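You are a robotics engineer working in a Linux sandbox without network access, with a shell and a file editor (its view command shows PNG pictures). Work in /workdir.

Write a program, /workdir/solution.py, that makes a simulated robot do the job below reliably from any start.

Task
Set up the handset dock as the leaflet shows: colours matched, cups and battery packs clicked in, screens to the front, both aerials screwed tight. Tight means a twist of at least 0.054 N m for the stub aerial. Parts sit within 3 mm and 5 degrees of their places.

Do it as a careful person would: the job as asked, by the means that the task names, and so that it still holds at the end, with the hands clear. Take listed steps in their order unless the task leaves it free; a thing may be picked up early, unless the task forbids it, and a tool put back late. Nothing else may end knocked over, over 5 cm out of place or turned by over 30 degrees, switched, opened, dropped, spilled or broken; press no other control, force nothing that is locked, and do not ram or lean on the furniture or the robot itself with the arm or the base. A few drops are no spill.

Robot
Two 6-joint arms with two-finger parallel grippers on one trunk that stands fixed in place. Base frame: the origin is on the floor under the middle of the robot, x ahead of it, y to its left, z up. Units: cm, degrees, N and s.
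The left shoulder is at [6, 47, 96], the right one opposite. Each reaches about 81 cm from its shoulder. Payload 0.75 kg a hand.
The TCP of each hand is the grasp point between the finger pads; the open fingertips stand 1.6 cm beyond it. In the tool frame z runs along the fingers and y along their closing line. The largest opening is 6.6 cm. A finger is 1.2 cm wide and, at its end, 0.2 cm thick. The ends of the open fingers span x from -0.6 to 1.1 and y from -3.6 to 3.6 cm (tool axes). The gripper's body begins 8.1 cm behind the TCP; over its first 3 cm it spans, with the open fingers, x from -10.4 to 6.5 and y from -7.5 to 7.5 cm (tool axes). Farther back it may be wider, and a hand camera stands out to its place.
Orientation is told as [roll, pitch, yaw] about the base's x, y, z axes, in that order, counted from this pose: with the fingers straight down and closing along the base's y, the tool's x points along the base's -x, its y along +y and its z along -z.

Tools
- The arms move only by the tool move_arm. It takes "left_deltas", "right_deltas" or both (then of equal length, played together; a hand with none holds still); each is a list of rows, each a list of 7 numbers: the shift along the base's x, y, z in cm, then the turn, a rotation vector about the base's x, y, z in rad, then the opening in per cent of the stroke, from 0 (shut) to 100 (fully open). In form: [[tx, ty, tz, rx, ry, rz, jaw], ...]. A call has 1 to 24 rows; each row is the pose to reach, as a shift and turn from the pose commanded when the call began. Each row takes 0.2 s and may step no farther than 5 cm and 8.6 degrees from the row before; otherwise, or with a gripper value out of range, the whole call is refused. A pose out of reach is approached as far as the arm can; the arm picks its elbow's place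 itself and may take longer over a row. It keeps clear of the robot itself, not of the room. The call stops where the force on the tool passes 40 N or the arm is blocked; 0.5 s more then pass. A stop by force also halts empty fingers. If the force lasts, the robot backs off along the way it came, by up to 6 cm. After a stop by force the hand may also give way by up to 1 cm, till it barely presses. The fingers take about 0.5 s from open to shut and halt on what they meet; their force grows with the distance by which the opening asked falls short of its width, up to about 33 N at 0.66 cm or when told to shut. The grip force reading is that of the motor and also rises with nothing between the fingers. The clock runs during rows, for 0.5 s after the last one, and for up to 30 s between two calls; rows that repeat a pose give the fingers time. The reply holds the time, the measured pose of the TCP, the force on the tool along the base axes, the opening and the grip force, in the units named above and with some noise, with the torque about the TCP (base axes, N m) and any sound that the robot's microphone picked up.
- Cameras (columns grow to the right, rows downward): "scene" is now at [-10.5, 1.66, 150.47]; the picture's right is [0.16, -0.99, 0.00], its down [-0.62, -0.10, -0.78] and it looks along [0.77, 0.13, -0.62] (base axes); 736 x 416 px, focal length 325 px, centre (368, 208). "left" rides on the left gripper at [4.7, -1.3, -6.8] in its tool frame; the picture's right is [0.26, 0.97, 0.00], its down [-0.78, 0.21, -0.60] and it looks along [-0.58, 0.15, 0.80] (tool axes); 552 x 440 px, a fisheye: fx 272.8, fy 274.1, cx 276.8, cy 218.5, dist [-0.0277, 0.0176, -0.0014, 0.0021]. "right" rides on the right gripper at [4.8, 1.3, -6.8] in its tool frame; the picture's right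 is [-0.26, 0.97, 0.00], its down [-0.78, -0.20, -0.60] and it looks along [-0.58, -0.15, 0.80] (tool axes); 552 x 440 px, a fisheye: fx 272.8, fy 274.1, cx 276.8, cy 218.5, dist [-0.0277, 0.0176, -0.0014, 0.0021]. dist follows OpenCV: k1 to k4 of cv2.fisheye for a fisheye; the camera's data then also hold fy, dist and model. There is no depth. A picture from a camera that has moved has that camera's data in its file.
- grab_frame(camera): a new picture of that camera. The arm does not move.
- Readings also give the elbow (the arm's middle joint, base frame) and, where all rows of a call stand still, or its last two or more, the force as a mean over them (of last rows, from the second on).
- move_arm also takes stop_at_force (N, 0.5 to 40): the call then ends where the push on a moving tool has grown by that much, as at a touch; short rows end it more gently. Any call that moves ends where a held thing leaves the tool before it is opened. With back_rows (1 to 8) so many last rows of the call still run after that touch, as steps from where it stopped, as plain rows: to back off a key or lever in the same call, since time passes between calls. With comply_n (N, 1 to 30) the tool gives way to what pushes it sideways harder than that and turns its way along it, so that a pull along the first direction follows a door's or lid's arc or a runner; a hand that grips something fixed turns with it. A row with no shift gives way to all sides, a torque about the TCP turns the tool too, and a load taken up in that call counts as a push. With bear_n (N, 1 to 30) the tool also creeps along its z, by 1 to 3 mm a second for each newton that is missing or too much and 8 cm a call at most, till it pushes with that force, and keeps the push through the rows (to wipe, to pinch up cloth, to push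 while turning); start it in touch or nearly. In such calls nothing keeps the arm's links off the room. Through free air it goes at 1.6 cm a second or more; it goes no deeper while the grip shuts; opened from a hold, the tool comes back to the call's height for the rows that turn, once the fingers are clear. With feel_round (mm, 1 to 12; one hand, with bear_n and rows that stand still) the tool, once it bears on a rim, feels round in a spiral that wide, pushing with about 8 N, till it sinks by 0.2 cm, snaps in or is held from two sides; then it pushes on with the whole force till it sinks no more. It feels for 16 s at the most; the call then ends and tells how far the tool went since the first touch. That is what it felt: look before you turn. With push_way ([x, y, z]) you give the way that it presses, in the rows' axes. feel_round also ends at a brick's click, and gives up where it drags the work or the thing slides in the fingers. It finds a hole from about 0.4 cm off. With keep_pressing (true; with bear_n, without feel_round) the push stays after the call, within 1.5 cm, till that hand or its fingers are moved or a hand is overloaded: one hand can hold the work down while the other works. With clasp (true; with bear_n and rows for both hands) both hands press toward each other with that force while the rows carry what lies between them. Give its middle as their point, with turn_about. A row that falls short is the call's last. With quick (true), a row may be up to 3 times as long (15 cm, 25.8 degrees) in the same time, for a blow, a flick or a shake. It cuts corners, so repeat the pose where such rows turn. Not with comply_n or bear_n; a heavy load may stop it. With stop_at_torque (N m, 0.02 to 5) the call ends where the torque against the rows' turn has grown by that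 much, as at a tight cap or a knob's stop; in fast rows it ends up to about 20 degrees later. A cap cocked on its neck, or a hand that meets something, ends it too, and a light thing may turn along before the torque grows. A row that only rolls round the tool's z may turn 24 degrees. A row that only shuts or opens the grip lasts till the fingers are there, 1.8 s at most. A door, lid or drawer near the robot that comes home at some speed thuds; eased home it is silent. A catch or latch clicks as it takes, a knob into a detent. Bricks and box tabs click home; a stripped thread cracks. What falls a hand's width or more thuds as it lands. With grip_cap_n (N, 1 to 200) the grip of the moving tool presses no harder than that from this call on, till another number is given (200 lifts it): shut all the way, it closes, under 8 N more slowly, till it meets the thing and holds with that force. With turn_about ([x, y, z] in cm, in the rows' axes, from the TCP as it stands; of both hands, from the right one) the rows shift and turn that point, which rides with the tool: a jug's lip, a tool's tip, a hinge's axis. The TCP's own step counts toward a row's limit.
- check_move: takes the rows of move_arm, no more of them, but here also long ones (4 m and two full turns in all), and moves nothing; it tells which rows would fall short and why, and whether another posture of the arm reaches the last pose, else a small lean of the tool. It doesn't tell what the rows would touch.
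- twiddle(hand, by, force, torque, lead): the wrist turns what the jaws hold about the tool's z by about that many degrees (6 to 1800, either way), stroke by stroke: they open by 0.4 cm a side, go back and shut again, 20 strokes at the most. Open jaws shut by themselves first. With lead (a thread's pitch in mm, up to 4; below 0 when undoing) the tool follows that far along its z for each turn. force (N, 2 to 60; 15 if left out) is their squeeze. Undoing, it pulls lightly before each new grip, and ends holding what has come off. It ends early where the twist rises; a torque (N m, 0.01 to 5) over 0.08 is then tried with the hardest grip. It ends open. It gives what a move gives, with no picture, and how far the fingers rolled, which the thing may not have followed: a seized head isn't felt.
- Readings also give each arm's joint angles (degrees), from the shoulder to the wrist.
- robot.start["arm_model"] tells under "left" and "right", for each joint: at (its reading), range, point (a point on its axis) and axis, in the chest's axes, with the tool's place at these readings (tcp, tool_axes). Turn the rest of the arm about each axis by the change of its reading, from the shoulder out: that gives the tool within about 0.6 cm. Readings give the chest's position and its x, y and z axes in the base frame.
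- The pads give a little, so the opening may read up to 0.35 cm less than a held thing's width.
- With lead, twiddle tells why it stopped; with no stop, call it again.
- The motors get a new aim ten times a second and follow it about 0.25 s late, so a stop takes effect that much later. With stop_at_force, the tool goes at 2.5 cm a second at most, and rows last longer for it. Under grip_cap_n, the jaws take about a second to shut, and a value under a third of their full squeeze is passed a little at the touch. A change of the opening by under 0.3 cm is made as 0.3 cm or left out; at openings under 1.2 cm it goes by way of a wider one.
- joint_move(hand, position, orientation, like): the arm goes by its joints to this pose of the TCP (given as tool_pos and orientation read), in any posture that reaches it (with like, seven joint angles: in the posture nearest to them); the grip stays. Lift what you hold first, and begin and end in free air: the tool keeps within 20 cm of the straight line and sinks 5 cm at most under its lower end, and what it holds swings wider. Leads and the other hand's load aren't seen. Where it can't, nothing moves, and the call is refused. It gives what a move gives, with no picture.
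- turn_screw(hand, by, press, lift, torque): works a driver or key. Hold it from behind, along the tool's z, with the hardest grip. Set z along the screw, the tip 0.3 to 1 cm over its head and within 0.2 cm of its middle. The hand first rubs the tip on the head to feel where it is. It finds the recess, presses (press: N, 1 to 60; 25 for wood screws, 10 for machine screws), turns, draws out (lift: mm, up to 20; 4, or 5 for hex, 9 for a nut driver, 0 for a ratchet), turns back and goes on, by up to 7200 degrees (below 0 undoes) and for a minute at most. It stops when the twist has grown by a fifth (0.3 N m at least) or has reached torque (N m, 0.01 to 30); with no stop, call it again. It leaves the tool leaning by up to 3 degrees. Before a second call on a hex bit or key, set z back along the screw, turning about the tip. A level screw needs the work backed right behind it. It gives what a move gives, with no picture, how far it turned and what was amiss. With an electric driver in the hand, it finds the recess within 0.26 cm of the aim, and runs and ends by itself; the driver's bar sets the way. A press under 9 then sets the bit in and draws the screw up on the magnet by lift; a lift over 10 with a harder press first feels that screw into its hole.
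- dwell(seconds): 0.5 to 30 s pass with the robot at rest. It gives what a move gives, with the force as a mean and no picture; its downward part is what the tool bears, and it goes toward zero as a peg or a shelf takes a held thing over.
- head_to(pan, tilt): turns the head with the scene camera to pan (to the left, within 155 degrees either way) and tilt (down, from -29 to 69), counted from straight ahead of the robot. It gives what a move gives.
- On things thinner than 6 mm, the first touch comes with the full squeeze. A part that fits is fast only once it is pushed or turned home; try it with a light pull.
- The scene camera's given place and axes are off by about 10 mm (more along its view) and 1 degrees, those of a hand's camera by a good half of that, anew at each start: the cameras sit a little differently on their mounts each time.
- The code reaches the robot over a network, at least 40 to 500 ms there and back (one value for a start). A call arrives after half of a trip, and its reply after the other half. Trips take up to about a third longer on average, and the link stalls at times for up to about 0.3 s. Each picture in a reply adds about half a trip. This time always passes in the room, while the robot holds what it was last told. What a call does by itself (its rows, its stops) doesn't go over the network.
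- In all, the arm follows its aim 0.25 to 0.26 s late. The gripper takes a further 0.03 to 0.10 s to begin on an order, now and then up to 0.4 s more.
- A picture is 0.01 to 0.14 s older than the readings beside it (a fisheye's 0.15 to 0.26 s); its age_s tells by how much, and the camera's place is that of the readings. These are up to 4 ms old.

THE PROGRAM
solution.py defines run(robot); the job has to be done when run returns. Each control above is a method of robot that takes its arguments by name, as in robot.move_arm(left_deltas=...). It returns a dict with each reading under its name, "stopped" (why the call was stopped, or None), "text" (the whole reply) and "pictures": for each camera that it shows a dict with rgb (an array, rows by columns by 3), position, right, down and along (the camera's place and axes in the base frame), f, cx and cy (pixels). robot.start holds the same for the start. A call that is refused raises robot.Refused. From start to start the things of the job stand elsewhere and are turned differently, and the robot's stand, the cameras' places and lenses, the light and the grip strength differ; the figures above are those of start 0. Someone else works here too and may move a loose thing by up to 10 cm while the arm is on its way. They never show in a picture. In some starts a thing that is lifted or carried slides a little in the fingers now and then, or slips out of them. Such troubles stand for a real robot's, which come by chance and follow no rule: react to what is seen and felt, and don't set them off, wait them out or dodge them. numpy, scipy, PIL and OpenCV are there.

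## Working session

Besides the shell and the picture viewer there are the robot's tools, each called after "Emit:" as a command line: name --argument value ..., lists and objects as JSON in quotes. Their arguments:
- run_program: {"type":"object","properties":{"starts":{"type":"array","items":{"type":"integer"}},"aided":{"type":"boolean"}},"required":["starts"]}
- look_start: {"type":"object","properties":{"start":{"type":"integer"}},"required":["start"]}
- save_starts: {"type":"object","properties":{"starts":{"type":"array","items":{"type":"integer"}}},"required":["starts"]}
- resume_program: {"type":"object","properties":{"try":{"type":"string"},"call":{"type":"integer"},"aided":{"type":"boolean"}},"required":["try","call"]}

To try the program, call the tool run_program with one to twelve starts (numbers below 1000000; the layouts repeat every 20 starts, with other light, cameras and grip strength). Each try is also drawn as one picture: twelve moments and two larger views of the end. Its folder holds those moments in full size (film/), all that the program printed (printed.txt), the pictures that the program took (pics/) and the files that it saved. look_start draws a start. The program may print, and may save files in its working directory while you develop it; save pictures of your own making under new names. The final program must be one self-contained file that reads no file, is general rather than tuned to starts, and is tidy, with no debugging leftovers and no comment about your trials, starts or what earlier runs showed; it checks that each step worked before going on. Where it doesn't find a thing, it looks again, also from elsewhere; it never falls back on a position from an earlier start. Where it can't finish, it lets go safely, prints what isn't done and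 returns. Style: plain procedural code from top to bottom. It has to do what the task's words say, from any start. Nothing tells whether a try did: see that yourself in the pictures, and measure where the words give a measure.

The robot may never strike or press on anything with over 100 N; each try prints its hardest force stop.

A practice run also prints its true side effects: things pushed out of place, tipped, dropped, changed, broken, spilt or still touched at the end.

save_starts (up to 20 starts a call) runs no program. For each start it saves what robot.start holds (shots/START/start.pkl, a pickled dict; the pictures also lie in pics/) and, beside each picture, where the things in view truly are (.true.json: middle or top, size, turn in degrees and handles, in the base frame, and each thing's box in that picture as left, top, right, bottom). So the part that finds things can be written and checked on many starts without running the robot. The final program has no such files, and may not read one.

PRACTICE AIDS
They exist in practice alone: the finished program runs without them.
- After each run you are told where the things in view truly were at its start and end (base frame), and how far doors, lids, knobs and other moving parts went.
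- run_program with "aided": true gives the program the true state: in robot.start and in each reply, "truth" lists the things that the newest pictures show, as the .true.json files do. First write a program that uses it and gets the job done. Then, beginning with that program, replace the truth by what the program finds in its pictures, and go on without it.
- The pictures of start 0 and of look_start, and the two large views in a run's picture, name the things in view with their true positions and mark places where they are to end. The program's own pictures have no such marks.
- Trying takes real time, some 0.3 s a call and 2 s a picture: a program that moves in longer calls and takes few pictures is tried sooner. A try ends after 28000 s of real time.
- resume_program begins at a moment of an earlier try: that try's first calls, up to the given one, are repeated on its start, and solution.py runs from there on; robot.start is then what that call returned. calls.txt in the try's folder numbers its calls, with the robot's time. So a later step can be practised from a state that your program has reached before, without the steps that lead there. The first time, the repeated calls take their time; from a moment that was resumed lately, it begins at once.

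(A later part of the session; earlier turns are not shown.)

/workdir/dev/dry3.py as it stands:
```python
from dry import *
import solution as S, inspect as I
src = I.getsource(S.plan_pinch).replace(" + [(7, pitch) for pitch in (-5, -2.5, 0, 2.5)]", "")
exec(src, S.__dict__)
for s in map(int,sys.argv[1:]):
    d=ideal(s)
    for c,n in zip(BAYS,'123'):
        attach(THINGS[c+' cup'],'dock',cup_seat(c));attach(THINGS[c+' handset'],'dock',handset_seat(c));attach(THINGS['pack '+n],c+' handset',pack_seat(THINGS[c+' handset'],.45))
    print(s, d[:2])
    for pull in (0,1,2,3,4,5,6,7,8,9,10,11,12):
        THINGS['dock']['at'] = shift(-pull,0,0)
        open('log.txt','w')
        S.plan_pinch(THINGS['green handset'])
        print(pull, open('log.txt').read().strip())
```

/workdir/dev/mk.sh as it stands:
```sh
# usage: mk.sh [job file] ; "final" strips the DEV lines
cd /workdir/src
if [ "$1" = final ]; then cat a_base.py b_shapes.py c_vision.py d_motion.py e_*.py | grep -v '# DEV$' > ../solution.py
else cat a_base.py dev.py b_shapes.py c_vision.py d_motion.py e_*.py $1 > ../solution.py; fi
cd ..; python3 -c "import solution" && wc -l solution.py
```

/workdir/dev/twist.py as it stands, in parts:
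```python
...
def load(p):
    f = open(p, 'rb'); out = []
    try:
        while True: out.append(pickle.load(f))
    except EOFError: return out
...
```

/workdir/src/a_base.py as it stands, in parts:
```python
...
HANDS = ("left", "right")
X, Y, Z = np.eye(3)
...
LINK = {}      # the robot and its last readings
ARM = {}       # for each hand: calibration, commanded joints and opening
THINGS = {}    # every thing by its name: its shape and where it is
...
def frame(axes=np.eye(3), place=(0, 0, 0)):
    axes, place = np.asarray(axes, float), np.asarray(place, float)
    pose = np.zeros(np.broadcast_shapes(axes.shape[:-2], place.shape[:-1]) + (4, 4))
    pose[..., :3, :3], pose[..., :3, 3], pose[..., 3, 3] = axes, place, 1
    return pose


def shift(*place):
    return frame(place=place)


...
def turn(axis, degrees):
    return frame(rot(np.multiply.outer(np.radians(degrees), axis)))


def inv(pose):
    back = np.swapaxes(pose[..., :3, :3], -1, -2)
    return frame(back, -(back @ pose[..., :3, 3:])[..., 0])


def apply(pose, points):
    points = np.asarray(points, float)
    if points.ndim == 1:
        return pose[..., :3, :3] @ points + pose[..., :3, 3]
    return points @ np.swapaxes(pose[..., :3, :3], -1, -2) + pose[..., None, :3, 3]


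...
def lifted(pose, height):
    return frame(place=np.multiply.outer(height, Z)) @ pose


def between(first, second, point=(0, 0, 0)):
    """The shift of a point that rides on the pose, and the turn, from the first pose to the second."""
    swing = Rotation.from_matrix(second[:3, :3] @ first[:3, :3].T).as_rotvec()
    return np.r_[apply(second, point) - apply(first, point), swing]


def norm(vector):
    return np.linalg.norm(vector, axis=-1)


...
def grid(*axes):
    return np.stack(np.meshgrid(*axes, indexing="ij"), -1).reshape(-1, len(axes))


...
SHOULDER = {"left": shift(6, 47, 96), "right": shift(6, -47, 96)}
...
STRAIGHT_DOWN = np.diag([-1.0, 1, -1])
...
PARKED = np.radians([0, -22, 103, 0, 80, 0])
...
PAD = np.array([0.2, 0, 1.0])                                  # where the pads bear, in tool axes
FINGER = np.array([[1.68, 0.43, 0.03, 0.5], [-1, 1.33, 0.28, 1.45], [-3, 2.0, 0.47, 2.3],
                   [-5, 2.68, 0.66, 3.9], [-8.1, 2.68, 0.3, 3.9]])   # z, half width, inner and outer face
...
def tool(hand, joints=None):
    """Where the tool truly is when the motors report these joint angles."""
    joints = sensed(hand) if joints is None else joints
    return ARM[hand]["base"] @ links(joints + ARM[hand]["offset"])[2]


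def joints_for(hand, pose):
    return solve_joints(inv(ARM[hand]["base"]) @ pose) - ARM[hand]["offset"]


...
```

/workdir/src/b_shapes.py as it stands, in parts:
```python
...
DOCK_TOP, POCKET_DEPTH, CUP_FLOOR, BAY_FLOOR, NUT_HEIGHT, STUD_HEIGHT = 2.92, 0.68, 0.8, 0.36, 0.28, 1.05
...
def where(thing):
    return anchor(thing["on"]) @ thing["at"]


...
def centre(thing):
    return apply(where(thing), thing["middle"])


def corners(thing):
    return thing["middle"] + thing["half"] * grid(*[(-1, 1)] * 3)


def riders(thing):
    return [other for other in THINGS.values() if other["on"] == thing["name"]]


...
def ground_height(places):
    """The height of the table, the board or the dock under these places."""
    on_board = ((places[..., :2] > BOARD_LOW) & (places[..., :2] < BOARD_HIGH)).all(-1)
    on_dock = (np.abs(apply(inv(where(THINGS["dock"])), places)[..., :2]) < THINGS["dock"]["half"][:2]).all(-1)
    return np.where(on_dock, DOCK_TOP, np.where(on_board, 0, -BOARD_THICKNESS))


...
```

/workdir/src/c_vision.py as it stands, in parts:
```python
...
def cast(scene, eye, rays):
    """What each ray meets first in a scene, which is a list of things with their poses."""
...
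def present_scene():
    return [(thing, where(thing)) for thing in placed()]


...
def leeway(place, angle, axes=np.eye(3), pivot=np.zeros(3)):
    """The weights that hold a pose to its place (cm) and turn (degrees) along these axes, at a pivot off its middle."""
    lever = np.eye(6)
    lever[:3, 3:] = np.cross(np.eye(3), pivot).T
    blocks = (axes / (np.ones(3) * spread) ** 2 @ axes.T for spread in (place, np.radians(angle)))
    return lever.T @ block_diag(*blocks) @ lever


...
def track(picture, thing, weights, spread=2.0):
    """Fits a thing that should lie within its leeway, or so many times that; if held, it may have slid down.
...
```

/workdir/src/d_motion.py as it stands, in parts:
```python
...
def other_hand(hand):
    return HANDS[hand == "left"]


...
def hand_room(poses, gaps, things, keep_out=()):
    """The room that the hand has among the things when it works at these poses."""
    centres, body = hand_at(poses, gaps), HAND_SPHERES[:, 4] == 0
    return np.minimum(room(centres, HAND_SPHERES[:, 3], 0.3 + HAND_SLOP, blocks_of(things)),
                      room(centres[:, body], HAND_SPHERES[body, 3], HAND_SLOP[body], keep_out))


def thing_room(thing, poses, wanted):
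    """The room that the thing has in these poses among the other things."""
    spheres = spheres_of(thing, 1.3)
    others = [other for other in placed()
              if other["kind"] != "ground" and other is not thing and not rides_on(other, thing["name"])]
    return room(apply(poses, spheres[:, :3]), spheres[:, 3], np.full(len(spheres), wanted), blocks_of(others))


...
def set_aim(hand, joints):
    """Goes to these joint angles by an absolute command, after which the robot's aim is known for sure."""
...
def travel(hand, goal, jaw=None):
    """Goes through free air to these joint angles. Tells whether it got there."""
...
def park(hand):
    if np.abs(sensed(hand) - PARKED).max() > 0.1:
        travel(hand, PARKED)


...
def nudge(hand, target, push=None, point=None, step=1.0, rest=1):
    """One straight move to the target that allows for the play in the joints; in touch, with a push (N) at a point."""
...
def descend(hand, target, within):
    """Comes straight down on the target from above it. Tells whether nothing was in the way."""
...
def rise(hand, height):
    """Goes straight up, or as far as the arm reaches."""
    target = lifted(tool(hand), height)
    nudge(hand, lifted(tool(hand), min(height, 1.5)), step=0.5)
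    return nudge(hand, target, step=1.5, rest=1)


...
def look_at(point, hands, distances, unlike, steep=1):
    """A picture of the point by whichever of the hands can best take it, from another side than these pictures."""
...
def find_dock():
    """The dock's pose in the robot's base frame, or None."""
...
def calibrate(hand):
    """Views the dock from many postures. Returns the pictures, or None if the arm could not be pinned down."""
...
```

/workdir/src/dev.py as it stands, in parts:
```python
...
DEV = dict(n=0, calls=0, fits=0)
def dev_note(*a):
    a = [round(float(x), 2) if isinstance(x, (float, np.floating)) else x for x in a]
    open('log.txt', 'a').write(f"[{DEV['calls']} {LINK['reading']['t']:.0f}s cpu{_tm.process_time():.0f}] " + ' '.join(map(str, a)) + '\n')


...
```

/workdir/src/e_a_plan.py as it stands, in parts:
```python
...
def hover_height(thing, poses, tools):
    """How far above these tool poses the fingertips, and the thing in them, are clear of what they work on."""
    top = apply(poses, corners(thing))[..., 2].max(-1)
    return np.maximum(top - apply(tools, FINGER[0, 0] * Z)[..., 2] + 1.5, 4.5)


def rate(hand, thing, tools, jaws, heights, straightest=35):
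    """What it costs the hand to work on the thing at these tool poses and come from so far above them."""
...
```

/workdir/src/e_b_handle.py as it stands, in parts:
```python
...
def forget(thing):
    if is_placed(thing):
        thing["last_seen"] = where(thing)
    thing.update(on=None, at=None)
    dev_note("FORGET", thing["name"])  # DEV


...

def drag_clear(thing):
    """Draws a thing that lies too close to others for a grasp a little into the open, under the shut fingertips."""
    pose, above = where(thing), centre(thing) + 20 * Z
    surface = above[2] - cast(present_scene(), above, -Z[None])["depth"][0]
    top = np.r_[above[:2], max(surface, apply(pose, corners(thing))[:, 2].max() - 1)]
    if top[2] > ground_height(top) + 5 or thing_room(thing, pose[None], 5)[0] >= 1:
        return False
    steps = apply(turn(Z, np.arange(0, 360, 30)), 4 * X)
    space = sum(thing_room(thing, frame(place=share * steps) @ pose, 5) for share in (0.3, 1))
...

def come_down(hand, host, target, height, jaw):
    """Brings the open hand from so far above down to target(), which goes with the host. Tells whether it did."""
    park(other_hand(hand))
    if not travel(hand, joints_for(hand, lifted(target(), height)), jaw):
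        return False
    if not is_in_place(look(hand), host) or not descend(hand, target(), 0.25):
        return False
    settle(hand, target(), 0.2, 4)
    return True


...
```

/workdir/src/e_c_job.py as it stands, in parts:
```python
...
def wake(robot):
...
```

```bash
cd /workdir && python3 - <<'E'
import re
p='src/e_b_handle.py'; s=open(p).read()
a=s.index('def drag_clear(thing):'); b=s.index('def come_down(')
s=s[:a]+'''def drag(thing, spot, step, force):
    """Presses shut fingertips on this spot of the thing and draws it along by the step. Tells whether a hand could."""
    lean, heading, spin = grid([0, 20, 35], np.arange(0, 360, 45), np.arange(0, 360, 30)).T
    tips = shift(*spot) @ turn(Z, heading) @ turn(Y, lean) @ turn(Z, spin) @ frame(STRAIGHT_DOWN)
    tools, shut = tips @ shift(-PAD[0], 0, -FINGER[0, 0]), np.zeros(len(tips))
    standing = [rider for rider in riders(thing) if rider["kind"] != "pack"]
    heights = np.max([hover_height(other, where(other), tools) for other in [thing] + standing], 0)
    costs = np.array([sum(rate(hand, thing, some, shut, heights) for some in (tools, shift(*step) @ tools))
                      for hand in HANDS]) + np.where(hand_room(tools, shut, standing) < 1, np.inf, 0)
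    if not np.isfinite(costs.min()):
        return False
    side, k = np.unravel_index(costs.argmin(), costs.shape)
    hand, target, push = HANDS[side], tools[k], -force * Z
    dev_note("DRAG", thing["name"], hand, spot, step, force, costs.min(), lean[k], heading[k], spin[k])  # DEV
    park(other_hand(hand))
    if travel(hand, joints_for(hand, lifted(target, heights[k])), 0) and descend(hand, target, 0.25):
        nudge(hand, target, -2 * Z, spot)
        for way in [*np.linspace(0, step, 2 + int(norm(step))), step]:
            if not nudge(hand, shift(*way) @ target, push, spot + way, step=0.4):
                break
            lag = (target[:3, 3] + way - tool(hand)[:3, 3]) * [1, 1, 0]
            push = np.clip(push + 1.2 * lag, -force, force)
            dev_note("     dragged", way, between(shift(*way) @ target, tool(hand)), push, LINK["reading"][hand + "_contact_force"])  # DEV
        nudge(hand, tool(hand), push=np.zeros(3))
    rise(hand, target[2, 3] + heights[k] - tool(hand)[2, 3])
    return True


def drag_clear(thing):
    """Draws a thing that lies too close to others for a grasp a little into the open. Tells whether a hand could."""
    pose, above = where(thing), centre(thing) + 20 * Z
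    surface = above[2] - cast(present_scene(), above, -Z[None])["depth"][0]
    top = np.r_[above[:2], max(surface, apply(pose, corners(thing))[:, 2].max() - 1)]
    if top[2] > ground_height(top) + 5 or thing_room(thing, pose[None], 5)[0] >= 1:
        return False
    steps = apply(turn(Z, np.arange(0, 360, 30)), 4 * X)
    space = sum(thing_room(thing, frame(place=share * steps) @ pose, 5) for share in (0.3, 1))
    space += ground_height(top + 1.6 * steps) >= 0
    if not drag(thing, top, steps[space.argmax()], 4):
        return False
    forget(thing)
    return True


'''+s[b:]
open(p,'w').write(s)
E
cat > src/x_drag.py <<'E'


def run(robot):
    wake(robot)
    for hand in HANDS:
        set_aim(hand, PARKED)
    pose = find_dock()
    for hand in HANDS:
        ARM[hand]["base"] = ARM[hand]["stand"] = inv(pose) @ SHOULDER[hand]
    calibrate("left")
    ARM["right"]["base"] = ARM["right"]["stand"] = shift(0, -60, 0) @ ARM["right"]["stand"]
    LINK["working"] = True
    dock = THINGS["dock"]
    for force, d in ((3, 2), (6, 2), (10, -3), (15, 3), (20, -3)):
        before = centre(dock)
        drag(dock, apply(where(dock), [-3.2 if d < 0 else -5, 0.3, DOCK_TOP]), d * X, force)
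        pics = look_at(centre(dock), ["left"], (28, 36), [])
        ok = track(pics[-1], dock, leeway([2, 2, 0.01], [0.05, 0.05, 5]))
        print(force, d, ok, centre(dock) - before, np.degrees(between(np.eye(4), where(dock))[5]).round(1), [(t["name"], t["centre"], t["yaw"]) for t in DEV["truth"] if "dock" in t["name"]])
E
sh dev/mk.sh x_drag.py
```

```text
2378 solution.py
```

Emit:
run_program --starts '[120,131,149,167]' --aided true

```text
start 120: the program ran to its end; ended at 202 s after 110 calls; force stops 0; side effects: none; picture: runs/033_start120/film.png
truly, at the start (base frame, cm): blue handset middle [59.0, 31.5, 76.9], turned -88.0 degrees; blue stylus middle [46.2, -34.9, 81.0], turned -90.0 degrees; green handset middle [59.0, 40.0, 76.9], turned -92.0 degrees; green stylus middle [46.2, -23.9, 81.0], turned -90.0 degrees; yellow handset middle [59.0, 23.0, 76.9], turned -89.0 degrees; yellow stylus middle [46.2, -29.4, 81.0], turned -90.0 degrees; blue cup middle [63.0, -34.0, 77.7], turned -86.0 degrees; battery pack middle [44.5, 26.0, 76.5], turned -93.0 degrees; green cup middle [63.0, -23.5, 77.7], turned -93.0 degrees; battery pack middle [44.5, 18.0, 76.5], turned -88.0 degrees; yellow cup middle [54.5, -29.5, 77.7], turned -88.0 degrees; battery pack middle [44.5, 10.0, 76.5], turned -86.0 degrees; stub aerial middle [53.5, -21.5, 80.2], turned -90.0 degrees; stub aerial middle [53.5, -37.5, 80.2], turned -90.0 degrees; dock board middle [53.0, 1.0, 76.4], turned -90.0 degrees; charging dock middle [56.5, 1.0, 77.6], turned -90.0 degrees
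truly, at the end (base frame, cm): blue handset middle [59.0, 31.5, 76.9], turned -88.0 degrees; blue stylus middle [46.3, -34.8, 81.0], turned -91.0 degrees; green handset middle [59.0, 40.0, 76.9], turned -92.0 degrees; green stylus middle [46.3, -23.8, 81.0], turned -91.0 degrees; yellow handset middle [59.0, 23.0, 76.9], turned -89.0 degrees; yellow stylus middle [46.3, -29.3, 81.0], turned -91.0 degrees; blue cup middle [63.0, -34.0, 77.7], turned -86.0 degrees; battery pack middle [44.5, 26.0, 76.5], turned -93.0 degrees; green cup middle [63.0, -23.5, 77.7], turned -93.0 degrees; battery pack middle [44.5, 18.0, 76.5], turned -88.0 degrees; yellow cup middle [54.5, -29.5, 77.7], turned -88.0 degrees; battery pack middle [44.5, 10.0, 76.5], turned -86.0 degrees; stub aerial middle [53.5, -21.5, 80.2], turned -90.0 degrees; stub aerial middle [53.5, -37.5, 80.2], turned -90.0 degrees; charging dock middle [56.5, 1.0, 77.6], turned -90.0 degrees; dock board middle [53.0, 1.0, 76.4], turned -90.0 degrees
truly, parts that move: right drawer of the table slides from 0 (shut) to 310 (open) mm: 0 at the start, 0 to 0 on the way, 0 at the end
3 2 True [-0.05 -0.02  0.  ] 0.0 [('charging dock', [56.5, 1.0, 77.6], -90.0), ('dock board', [53.0, 1.0, 76.4], -90.0)]
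6 2 True [ 0.03 -0.05  0.  ] -0.1 [('charging dock', [56.5, 1.0, 77.6], -90.0), ('dock board', [53.0, 1.0, 76.4], -90.0)]
10 -3 True [-0.06  0.1  -0.  ] 0.1 [('charging dock', [56.5, 1.0, 77.6], -90.0), ('dock board', [53.0, 1.0, 76.4], -90.0)]
15 3 True [ 0.04 -0.01 -0.  ] 0.0 [('charging dock', [56.5, 1.0, 77.6], -90.0), ('dock board', [53.0, 1.0, 76.4], -90.0)]
20 -3 True [-0.03  0.   -0.  ] -0.0 [('charging dock', [56.5, 1.0, 77.6], -90.0), ('dock board', [53.0, 1.0, 76.4], -90.0)]

start 131: the program ran to its end; ended at 229 s after 111 calls; force stops 0; side effects: none; picture: runs/033_start131/film.png
truly, at the start (base frame, cm): blue handset middle [59.0, 26.5, 76.9], turned -88.0 degrees; blue stylus middle [46.2, -39.9, 81.0], turned -90.0 degrees; green handset middle [57.7, 36.3, 76.9], turned 103.0 degrees; green stylus middle [46.2, -28.9, 81.0], turned -90.0 degrees; yellow handset middle [59.0, 18.0, 76.9], turned -89.0 degrees; yellow stylus middle [46.2, -34.4, 81.0], turned -90.0 degrees; blue cup middle [63.0, -39.0, 77.7], turned -86.0 degrees; battery pack middle [44.5, 21.0, 76.5], turned -93.0 degrees; green cup middle [63.0, -28.5, 77.7], turned -93.0 degrees; battery pack middle [44.5, 13.0, 76.5], turned -88.0 degrees; yellow cup middle [54.5, -34.5, 77.7], turned -88.0 degrees; battery pack middle [44.5, 5.0, 76.5], turned -86.0 degrees; stub aerial middle [53.5, -26.5, 80.2], turned -90.0 degrees; stub aerial middle [53.5, -42.5, 80.2], turned -90.0 degrees; dock board middle [53.0, -4.0, 76.4], turned -90.0 degrees; charging dock middle [56.5, -4.0, 77.6], turned -90.0 degrees
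truly, at the end (base frame, cm): blue handset middle [59.0, 26.5, 76.9], turned -88.0 degrees; blue stylus middle [46.3, -39.8, 81.0], turned -91.0 degrees; green handset middle [57.7, 36.3, 76.9], turned 103.0 degrees; green stylus middle [46.3, -28.8, 81.0], turned -91.0 degrees; yellow handset middle [59.0, 18.0, 76.9], turned -89.0 degrees; yellow stylus middle [46.3, -34.3, 81.0], turned -91.0 degrees; blue cup middle [63.0, -39.0, 77.7], turned -86.0 degrees; battery pack middle [44.5, 21.0, 76.5], turned -93.0 degrees; green cup middle [63.0, -28.5, 77.7], turned -93.0 degrees; battery pack middle [44.5, 13.0, 76.5], turned -88.0 degrees; yellow cup middle [54.5, -34.5, 77.7], turned -88.0 degrees; battery pack middle [44.5, 5.0, 76.5], turned -86.0 degrees; stub aerial middle [53.5, -26.5, 80.2], turned -90.0 degrees; stub aerial middle [53.5, -42.5, 80.2], turned -90.0 degrees; charging dock middle [56.5, -4.0, 77.6], turned -90.0 degrees; dock board middle [53.0, -4.0, 76.4], turned -90.0 degrees
truly, parts that move: left drawer of the table slides from 0 (shut) to 310 (open) mm: 0 at the start, 0 to 0 on the way, 0 at the end
3 2 True [-0.01  0.01  0.  ] 0.0 [('charging dock', [56.5, -4.0, 77.6], -90.0), ('dock board', [53.0, -4.0, 76.4], -90.0)]
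6 2 True [-0.01 -0.03 -0.  ] -0.1 [('charging dock', [56.5, -4.0, 77.6], -90.0), ('dock board', [53.0, -4.0, 76.4], -90.0)]
10 -3 True [ 0.03  0.   -0.  ] -0.1 [('dock board', [53.0, -4.0, 76.4], -90.0), ('charging dock', [56.5, -4.0, 77.6], -90.0)]
15 3 True [0.04 0.   0.  ] 0.0 [('charging dock', [56.5, -4.0, 77.6], -90.0), ('dock board', [53.0, -4.0, 76.4], -90.0)]
20 -3 True [-0.06  0.03  0.  ] 0.0 [('charging dock', [56.5, -4.0, 77.6], -90.0), ('dock board', [53.0, -4.0, 76.4], -90.0)]

start 149: the program ran to its end; ended at 207 s after 111 calls; force stops 0; side effects: none; picture: runs/033_start149/film.png
truly, at the start (base frame, cm): blue handset middle [59.0, 31.5, 76.9], turned -88.0 degrees; blue stylus middle [46.2, -34.9, 81.0], turned -90.0 degrees; green handset middle [57.9, 40.9, 76.9], turned 113.0 degrees; green stylus middle [46.2, -23.9, 81.0], turned -90.0 degrees; yellow handset middle [59.0, 23.0, 76.9], turned -89.0 degrees; yellow stylus middle [46.2, -29.4, 81.0], turned -90.0 degrees; blue cup middle [62.2, -33.3, 77.7], turned -124.0 degrees; battery pack middle [44.5, 26.0, 76.5], turned -93.0 degrees; green cup middle [63.0, -23.5, 77.7], turned -93.0 degrees; battery pack middle [44.5, 18.0, 76.5], turned -88.0 degrees; yellow cup middle [54.5, -29.5, 77.7], turned -88.0 degrees; battery pack middle [44.5, 10.0, 76.5], turned -86.0 degrees; stub aerial middle [53.5, -21.5, 80.2], turned -90.0 degrees; stub aerial middle [53.5, -37.5, 80.2], turned -90.0 degrees; dock board middle [53.0, 1.0, 76.4], turned -90.0 degrees; charging dock middle [56.5, 1.0, 77.6], turned -90.0 degrees
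truly, at the end (base frame, cm): blue handset middle [59.0, 31.5, 76.9], turned -88.0 degrees; blue stylus middle [46.3, -34.8, 81.0], turned -91.0 degrees; green handset middle [57.9, 40.9, 76.9], turned 113.0 degrees; green stylus middle [46.3, -23.8, 81.0], turned -91.0 degrees; yellow handset middle [59.0, 23.0, 76.9], turned -89.0 degrees; yellow stylus middle [46.3, -29.3, 81.0], turned -91.0 degrees; blue cup middle [62.2, -33.3, 77.7], turned -124.0 degrees; battery pack middle [44.5, 26.0, 76.5], turned -93.0 degrees; green cup middle [63.0, -23.5, 77.7], turned -93.0 degrees; battery pack middle [44.5, 18.0, 76.5], turned -88.0 degrees; yellow cup middle [54.5, -29.5, 77.7], turned -88.0 degrees; battery pack middle [44.5, 10.0, 76.5], turned -86.0 degrees; stub aerial middle [53.5, -21.5, 80.2], turned -90.0 degrees; stub aerial middle [53.5, -37.5, 80.2], turned -90.0 degrees; charging dock middle [56.5, 1.0, 77.6], turned -90.0 degrees; dock board middle [53.0, 1.0, 76.4], turned -90.0 degrees
truly, parts that move: left drawer of the table slides from 0 (shut) to 310 (open) mm: 0 at the start, 0 to 0 on the way, 0 at the end
3 2 True [ 0.02 -0.02 -0.  ] 0.0 [('charging dock', [56.5, 1.0, 77.6], -90.0), ('dock board', [53.0, 1.0, 76.4], -90.0)]
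6 2 True [ 0.01 -0.02 -0.  ] -0.0 [('charging dock', [56.5, 1.0, 77.6], -90.0), ('dock board', [53.0, 1.0, 76.4], -90.0)]
10 -3 True [-0.02  0.07 -0.  ] 0.1 [('charging dock', [56.5, 1.0, 77.6], -90.0), ('dock board', [53.0, 1.0, 76.4], -90.0)]
15 3 True [-0.06  0.09 -0.  ] 0.2 [('charging dock', [56.5, 1.0, 77.6], -90.0), ('dock board', [53.0, 1.0, 76.4], -90.0)]
20 -3 True [ 0.05 -0.15 -0.  ] -0.0 [('charging dock', [56.5, 1.0, 77.6], -90.0), ('dock board', [53.0, 1.0, 76.4], -90.0)]

start 167: the program ran to its end; ended at 211 s after 109 calls; force stops 0; side effects: none; picture: runs/033_start167/film.png
truly, at the start (base frame, cm): blue handset middle [59.0, 31.5, 76.9], turned -88.0 degrees; blue stylus middle [46.2, -34.9, 81.0], turned -90.0 degrees; green handset middle [60.9, 39.2, 76.9], turned -83.0 degrees; green stylus middle [46.2, -23.9, 81.0], turned -90.0 degrees; yellow handset middle [59.0, 23.0, 76.9], turned -89.0 degrees; yellow stylus middle [46.2, -29.4, 81.0], turned -90.0 degrees; blue cup middle [62.0, -32.2, 77.7], turned -72.0 degrees; battery pack middle [43.6, 24.2, 76.5], turned 89.0 degrees; green cup middle [63.0, -23.5, 77.7], turned -93.0 degrees; battery pack middle [44.5, 18.0, 76.5], turned -88.0 degrees; yellow cup middle [54.5, -29.5, 77.7], turned -88.0 degrees; battery pack middle [44.5, 10.0, 76.5], turned -86.0 degrees; stub aerial middle [53.5, -21.5, 80.2], turned -90.0 degrees; stub aerial middle [53.5, -37.5, 80.2], turned -90.0 degrees; dock board middle [53.0, 1.0, 76.4], turned -90.0 degrees; charging dock middle [56.5, 1.0, 77.6], turned -90.0 degrees
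truly, at the end (base frame, cm): blue handset middle [59.0, 31.5, 76.9], turned -88.0 degrees; blue stylus middle [46.3, -34.8, 81.0], turned -91.0 degrees; green handset middle [60.9, 39.2, 76.9], turned -83.0 degrees; green stylus middle [46.3, -23.8, 81.0], turned -91.0 degrees; yellow handset middle [59.0, 23.0, 76.9], turned -89.0 degrees; yellow stylus middle [46.3, -29.3, 81.0], turned -91.0 degrees; blue cup middle [62.0, -32.2, 77.7], turned -72.0 degrees; battery pack middle [43.6, 24.2, 76.5], turned 89.0 degrees; green cup middle [63.0, -23.5, 77.7], turned -93.0 degrees; battery pack middle [44.5, 18.0, 76.5], turned -88.0 degrees; yellow cup middle [54.5, -29.5, 77.7], turned -88.0 degrees; battery pack middle [44.5, 10.0, 76.5], turned -86.0 degrees; stub aerial middle [53.5, -21.5, 80.2], turned -90.0 degrees; stub aerial middle [53.5, -37.5, 80.2], turned -90.0 degrees; charging dock middle [56.5, 1.0, 77.6], turned -90.0 degrees; dock board middle [53.0, 1.0, 76.4], turned -90.0 degrees
3 2 True [-0. -0.  0.] 0.0 [('charging dock', [56.5, 1.0, 77.6], -90.0), ('dock board', [53.0, 1.0, 76.4], -90.0)]
6 2 True [ 0.03 -0.03  0.  ] 0.0 [('charging dock', [56.5, 1.0, 77.6], -90.0), ('dock board', [53.0, 1.0, 76.4], -90.0)]
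10 -3 True [-0.03  0.04  0.  ] 0.0 [('charging dock', [56.5, 1.0, 77.6], -90.0), ('dock board', [53.0, 1.0, 76.4], -90.0)]
15 3 True [ 0.05 -0.05  0.  ] 0.0 [('charging dock', [56.6, 1.0, 77.6], -90.0), ('dock board', [53.0, 1.0, 76.4], -90.0)]
20 -3 True [-0.06  0.03  0.  ] 0.0 [('charging dock', [56.5, 1.0, 77.6], -90.0), ('dock board', [53.0, 1.0, 76.4], -90.0)]
```

```bash
cd /workdir && grep "DRAG\|dragged\|!!" runs/033_start120/log.txt | cut -c1-200; python3 - <<'E'
import json
for t in json.load(open('/workdir/shots/0/pics/000_scene.true.json'))['things']:
    if 'dock' in t['name']: print(t)
E
```

```text
[26 50s cpu4] DRAG dock left [-5.    0.3   2.92] [2. 0. 0.] 3 0.23 35 180 330
[33 66s cpu4]      dragged [0. 0. 0.] [ 0.1   0.05  0.32  0.   -0.    0.  ] [-0.12 -0.06 -3.  ] [-1.4, 2.5, 9.2]
[34 68s cpu4]      dragged [0.67 0.   0.  ] [-0.26 -0.34  0.31  0.   -0.   -0.  ] [ 0.19  0.35 -3.  ] [-9.2, 9.9, 8.7]
[35 69s cpu4]      dragged [1.33 0.   0.  ] [-0.64 -0.52  0.35  0.    0.01 -0.  ] [ 0.96  0.97 -3.  ] [-10.2, 10.3, 8.5]
[36 71s cpu4]      dragged [2. 0. 0.] [-0.52 -0.55  0.33 -0.    0.   -0.01] [ 1.58  1.63 -3.  ] [-11.0, 9.1, 9.2]
[37 72s cpu4]      dragged [2. 0. 0.] [-0.37 -0.51  0.32 -0.    0.   -0.01] [ 2.03  2.25 -3.  ] [-0.5, -5.5, 7.5]
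[43 83s cpu4] DRAG dock left [-5.05  0.28  2.92] [2. 0. 0.] 6 0.23 35 180 330
[49 94s cpu4]      dragged [0. 0. 0.] [ 0.   -0.01  0.29 -0.   -0.01  0.  ] [-0.    0.01 -6.  ] [1.3, -2.3, 13.9]
[50 95s cpu4]      dragged [0.67 0.   0.  ] [-0.46 -0.23  0.31  0.   -0.   -0.  ] [ 0.55  0.29 -6.  ] [-11.0, 11.6, 13.7]
[51 96s cpu4]      dragged [1.33 0.   0.  ] [-0.74 -0.52  0.3   0.   -0.   -0.01] [ 1.44  0.91 -6.  ] [-11.6, 10.3, 13.3]
[52 98s cpu4]      dragged [2. 0. 0.] [-0.83 -0.62  0.31  0.    0.   -0.01] [ 2.43  1.66 -6.  ] [-13.4, 8.4, 13.5]
[53 99s cpu4]      dragged [2. 0. 0.] [-0.66 -0.61  0.27 -0.   -0.   -0.01] [ 3.23  2.4  -6.  ] [-7.2, 0.3, 12.8]
[59 110s cpu5] DRAG dock left [-3.22  0.23  2.92] [-3. -0. -0.] 10 0.2 35 180 330
[66 124s cpu5]      dragged [0. 0. 0.] [ 0.03 -0.11  0.27 -0.   -0.    0.  ] [ -0.03   0.13 -10.  ] [-3.6, 4.3, 16.2]
[67 125s cpu5]      dragged [-0.75  0.    0.  ] [ 0.65 -0.05  0.31 -0.01 -0.01  0.01] [ -0.82   0.19 -10.  ] [10.1, -11.7, 12.5]
[68 127s cpu5]      dragged [-1.5  0.   0. ] [ 0.86  0.21  0.28 -0.01 -0.02  0.01] [ -1.84  -0.07 -10.  ] [11.6, -10.5, 11.3]
[69 128s cpu5]      dragged [-2.25  0.    0.  ] [ 1.07  0.33  0.31 -0.01 -0.02  0.01] [ -3.13  -0.46 -10.  ] [12.2, -8.0, 13.0]
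[70 130s cpu5]      dragged [-3. -0. -0.] [ 0.95  0.41  0.32 -0.   -0.01  0.01] [ -4.28  -0.95 -10.  ] [12.1, -8.0, 13.4]
[71 132s cpu5]      dragged [-3. -0. -0.] [ 0.78  0.38  0.32 -0.   -0.01  0.01] [ -5.21  -1.41 -10.  ] [11.5, -5.2, 14.5]
[76 140s cpu5] DRAG dock left [-5.08  0.32  2.92] [3. 0. 0.] 15 0.37 35 180 330
[82 151s cpu5]      dragged [0. 0. 0.] [ 0.01 -0.09  0.27 -0.   -0.   -0.01] [ -0.01   0.1  -15.  ] [-3.6, 5.6, 20.4]
[83 152s cpu5]      dragged [0.75 0.   0.  ] [-0.66 -0.08  0.26  0.01  0.01  0.  ] [  0.79   0.2  -15.  ] [-12.2, 10.3, 25.6]
[84 154s cpu5]      dragged [1.5 0.  0. ] [-0.96 -0.5   0.27  0.01  0.02 -0.  ] [  1.94   0.8  -15.  ] [-10.7, 6.4, 25.0]
[85 156s cpu5]      dragged [2.25 0.   0.  ] [-1.15 -0.78  0.28 -0.    0.02 -0.01] [  3.32   1.74 -15.  ] [-16.8, 12.2, 24.8]
[86 158s cpu5]      dragged [3. 0. 0.] [-1.35 -0.87  0.25 -0.    0.02 -0.  ] [  4.94   2.78 -15.  ] [-17.7, 7.6, 25.3]
[87 159s cpu5]      dragged [3. 0. 0.] [-1.2  -0.85  0.23 -0.    0.02 -0.01] [  6.38   3.8  -15.  ] [-18.9, 6.5, 24.0]
[93 171s cpu5] DRAG dock left [-3.24  0.32  2.92] [-3. -0. -0.] 20 0.18 35 180 330
[100 184s cpu5]      dragged [0. 0. 0.] [ 0.04 -0.09  0.23 -0.01 -0.    0.  ] [ -0.04   0.11 -20.  ] [6.4, -9.1, 27.4]
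[101 186s cpu5]      dragged [-0.75  0.    0.  ] [ 0.71 -0.08  0.25 -0.02 -0.01  0.01] [ -0.9    0.21 -20.  ] [17.7, -17.9, 21.1]
[102 187s cpu5]      dragged [-1.5  0.   0. ] [ 1.06  0.13  0.26 -0.02 -0.02  0.01] [ -2.17   0.06 -20.  ] [17.0, -16.2, 20.7]
[103 189s cpu5]      dragged [-2.25  0.    0.  ] [ 1.26  0.34  0.27 -0.02 -0.01  0.01] [ -3.68  -0.35 -20.  ] [17.7, -13.4, 21.0]
[104 191s cpu5]      dragged [-3. -0. -0.] [ 1.42  0.48  0.27 -0.01 -0.02  0.01] [ -5.39  -0.93 -20.  ] [19.0, -13.3, 20.9]
[105 193s cpu5]      dragged [-3. -0. -0.] [ 1.32  0.5   0.27 -0.01 -0.02  0.01] [ -6.97  -1.53 -20.  ] [19.6, -7.7, 23.2]
{'name': 'dock board', 'centre': [53.0, 1.0, 76.4], 'size': [86.0, 30.0, 2.8], 'yaw': -90.0, 'tilt': 0, 'foot_top_z': [75.0, 77.8], 'box': [250, 230, 573, 346]}
{'name': 'charging dock', 'centre': [56.5, 1.0, 77.6], 'size': [33.0, 12.0, 4.0], 'yaw': -90.0, 'tilt': 0, 'foot_top_z': [75.6, 79.6], 'box': [350, 245, 463, 291]}
```

```bash
cd /workdir && grep -l "DRAG" runs/*/log.txt; grep -A12 "DRAG" runs/028_*/log.txt | grep "DRAG\|dragged\|FOUND" | cut -c1-220 | head; cd dev; sed -i 's/for pull in .*/for pull in (-10,-8,-6,-4,0,4,6,8,10,12,14,16,18,20):/; s/shift(-pull,0,0)/shift(0,pull,0)/' dry3.py && python3 dry3.py 0 11 6
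```

```text
runs/026_start107/log.txt
runs/026_start113/log.txt
runs/028_start82/log.txt
runs/028_start85/log.txt
runs/028_start88/log.txt
runs/033_start120/log.txt
runs/033_start131/log.txt
runs/033_start149/log.txt
runs/033_start167/log.txt
runs/028_start82/log.txt:[758 1473s cpu111] DRAG green stylus left [-12.42  -2.34   0.84] [-3.46 -2.    0.  ] -0.0 0
runs/028_start82/log.txt-[765 1497s cpu111]      dragged [-0.03  0.17 -0.01  0.01  0.    0.  ] [-3.3, 8.0, 8.2]
runs/028_start82/log.txt-[766 1500s cpu111]      dragged [ 1.42  0.53  0.03  0.01 -0.01  0.02] [0.4, 8.9, 7.3]
runs/028_start82/log.txt-[773 1517s cpu111] FOUND green stylus [-13.19  -3.04] 0.29 [-13.19  -3.04   0.5 ] [ 1.   -0.    0.02]
runs/028_start82/log.txt:[773 1517s cpu114] DRAG green stylus right [-13.19  -3.04   0.86] [-2.   -3.46  0.  ] -0.0 0
runs/028_start82/log.txt-[777 1528s cpu114]      dragged [-0.05 -0.09 -0.13 -0.    0.   -0.  ] [-2.1, -5.4, 8.7]
runs/028_start82/log.txt-[778 1531s cpu114]      dragged [-0.1  -0.38 -0.68 -0.01  0.   -0.  ] [3.9, 7.6, -3.5]
runs/028_start82/log.txt-[784 1543s cpu115] FOUND green stylus [-13.45  -4.03] 0.36 [-13.45  -4.03   0.46] [1.   0.   0.02]
runs/028_start82/log.txt:[784 1543s cpu117] DRAG green stylus right [-13.45  -4.03   0.82] [-2.   -3.46  0.  ] -0.0 0
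runs/028_start82/log.txt-[788 1554s cpu117]      dragged [-0.09 -0.05 -0.06 -0.    0.   -0.  ] [0.3, 2.5, 11.6]
0 [56.5, 1.0]
-10 [0 0s cpu1] pinch green handset right 5.47 entry -15 -0.7 1.3 pinch 0 -5 -0.7 0.3 roll 17.5 [43. 53. 34.]
-8 [0 0s cpu2] pinch green handset left inf entry -20 -0.7 0.0 pinch 0 -20 -0.7 0.0 roll -60.0 [47. 50. 50.]
-6 [0 0s cpu2] pinch green handset left inf entry -20 -0.7 0.0 pinch 0 -20 -0.7 0.0 roll -60.0 [54. 57. 57.]
-4 [0 0s cpu2] pinch green handset left inf entry -20 -0.7 0.0 pinch 0 -20 -0.7 0.0 roll -60.0 [60. 62. 62.]
0 [0 0s cpu3] pinch green handset left inf entry -20 -0.7 0.0 pinch 0 -20 -0.7 0.0 roll -60.0 [70. 71. 71.]
4 [0 0s cpu3] pinch green handset left inf entry -20 -0.7 0.0 pinch 0 -20 -0.7 0.0 roll -60.0 [77. 79. 79.]
6 [0 0s cpu3] pinch green handset left 5.47 entry -15 0.7 1.3 pinch 0 -5 0.7 0.3 roll -17.5 [43. 53. 34.]
8 [0 0s cpu4] pinch green handset left 3.54 entry -15 0.7 1.3 pinch 0 -5 0.0 0.0 roll -15.0 [47. 56. 36.]
10 [0 0s cpu4] pinch green handset left 2.48 entry -10 0.7 1.3 pinch 0 0 0.0 0.3 roll -17.5 [47. 56. 35.]
12 [0 0s cpu5] pinch green handset left 1.12 entry -10 0.0 0.6 pinch 0 0 0.0 0.0 roll -12.5 [45. 55. 36.]
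14 [0 0s cpu5] pinch green handset left 0.62 entry -5 0.7 0.6 pinch 0 0 0.0 0.0 roll -12.5 [42. 54. 43.]
16 [0 0s cpu6] pinch green handset left 0.25 entry -5 0.0 0.0 pinch 0 0 0.0 0.0 roll -10.0 [43. 55. 46.]
18 [0 0s cpu6] pinch green handset left 0.09 entry -5 0.0 0.0 pinch 0 0 0.0 0.0 roll -10.0 [49. 59. 51.]
20 [0 0s cpu7] pinch green handset left 0.04 entry 0 0.0 0.0 pinch 0 0 0.0 0.0 roll -10.0 [43. 55. 55.]
11 [56.5, -4.0]
-10 [0 0s cpu7] pinch green handset right 1.68 entry -10 0.0 1.3 pinch 0 0 0.0 0.0 roll 15.0 [45. 54. 36.]
-8 [0 0s cpu8] pinch green handset right 2.9 entry -15 0.0 0.6 pinch 0 -5 0.0 0.0 roll 12.5 [44. 55. 36.]
-6 [0 0s cpu8] pinch green handset right 4.36 entry -15 -0.7 1.3 pinch 0 -5 0.0 0.3 roll 17.5 [47. 56. 35.]
-4 [0 0s cpu9] pinch green handset left inf entry -20 -0.7 0.0 pinch 0 -20 -0.7 0.0 roll -60.0 [43. 46. 46.]
0 [0 0s cpu9] pinch green handset left inf entry -20 -0.7 0.0 pinch 0 -20 -0.7 0.0 roll -60.0 [57. 59. 59.]
4 [0 0s cpu9] pinch green handset left inf entry -20 -0.7 0.0 pinch 0 -20 -0.7 0.0 roll -60.0 [67. 69. 69.]
6 [0 0s cpu10] pinch green handset left inf entry -20 -0.7 0.0 pinch 0 -20 -0.7 0.0 roll -60.0 [72. 73. 73.]
8 [0 0s cpu10] pinch green handset left inf entry -20 -0.7 0.0 pinch 0 -20 -0.7 0.0 roll -60.0 [75. 77. 77.]
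10 [0 0s cpu10] pinch green handset left inf entry -20 -0.7 0.0 pinch 0 -20 -0.7 0.0 roll -60.0 [79. 81. 81.]
12 [0 0s cpu11] pinch green handset left 4.36 entry -15 0.7 1.3 pinch 0 -5 0.0 0.3 roll -17.5 [47. 56. 35.]
14 [0 0s cpu11] pinch green handset left 2.9 entry -15 0.0 0.6 pinch 0 -5 0.0 0.0 roll -12.5 [44. 55. 36.]
16 [0 0s cpu12] pinch green handset left 1.68 entry -10 0.0 1.3 pinch 0 0 0.0 0.0 roll -15.0 [45. 54. 36.]
18 [0 0s cpu12] pinch green handset left 0.83 entry -10 0.0 0.6 pinch 0 0 0.0 0.0 roll -12.5 [48. 58. 40.]
20 [0 0s cpu13] pinch green handset left 0.42 entry -5 0.0 0.0 pinch 0 0 0.0 0.0 roll -10.0 [40. 53. 43.]
6 [46.5, 1.0]
-10 [0 0s cpu13] pinch green handset right 0.0 entry 0 0.0 0.0 pinch 0 0 0.0 0.0 roll 10.0 [50. 61. 61.]
-8 [0 0s cpu14] pinch green handset right 0.05 entry -5 0.0 0.0 pinch 0 0 0.0 0.0 roll 10.0 [51. 61. 54.]
-6 [0 0s cpu15] pinch green handset right 0.22 entry -5 0.0 0.0 pinch 0 0 0.0 0.0 roll 10.0 [42. 54. 47.]
-4 [0 0s cpu15] pinch green handset right 0.68 entry -5 -0.7 0.6 pinch 0 0 0.0 0.0 roll 12.5 [41. 52. 42.]
0 [0 0s cpu16] pinch green handset left 0.68 entry -5 0.7 0.6 pinch 0 0 0.0 0.0 roll -12.5 [41. 52. 42.]
4 [0 0s cpu16] pinch green handset left 0.05 entry -5 0.0 0.0 pinch 0 0 0.0 0.0 roll -10.0 [51. 61. 54.]
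6 [0 0s cpu17] pinch green handset left 0.0 entry 0 0.0 0.0 pinch 0 0 0.0 0.0 roll -10.0 [50. 61. 61.]
8 [0 0s cpu18] pinch green handset left 0.0 entry 0 0.0 0.0 pinch 0 0 0.0 0.0 roll -5.0 [51. 61. 61.]
10 [0 0s cpu18] pinch green handset left 0.0 entry 0 0.0 0.0 pinch 0 0 0.0 0.0 roll 0.0 [51. 61. 61.]
12 [0 0s cpu19] pinch green handset left 0.0 entry 0 0.0 0.0 pinch 0 0 0.0 0.0 roll 0.0 [56. 66. 66.]
14 [0 0s cpu20] pinch green handset left 0.0 entry 0 0.0 0.0 pinch 0 0 0.0 0.0 roll 0.0 [61. 71. 71.]
16 [0 0s cpu20] pinch green handset left 0.0 entry 0 0.0 0.0 pinch 0 0 0.0 0.0 roll 0.0 [66. 75. 75.]
18 [0 0s cpu21] pinch green handset left 0.0 entry 0 0.0 0.0 pinch 0 0 0.0 0.0 roll 0.0 [70. 79. 79.]
20 [0 0s cpu22] pinch green handset left 0.0 entry 0 0.0 0.0 pinch 0 0 0.0 0.0 roll 0.0 [74. 82. 82.]
```

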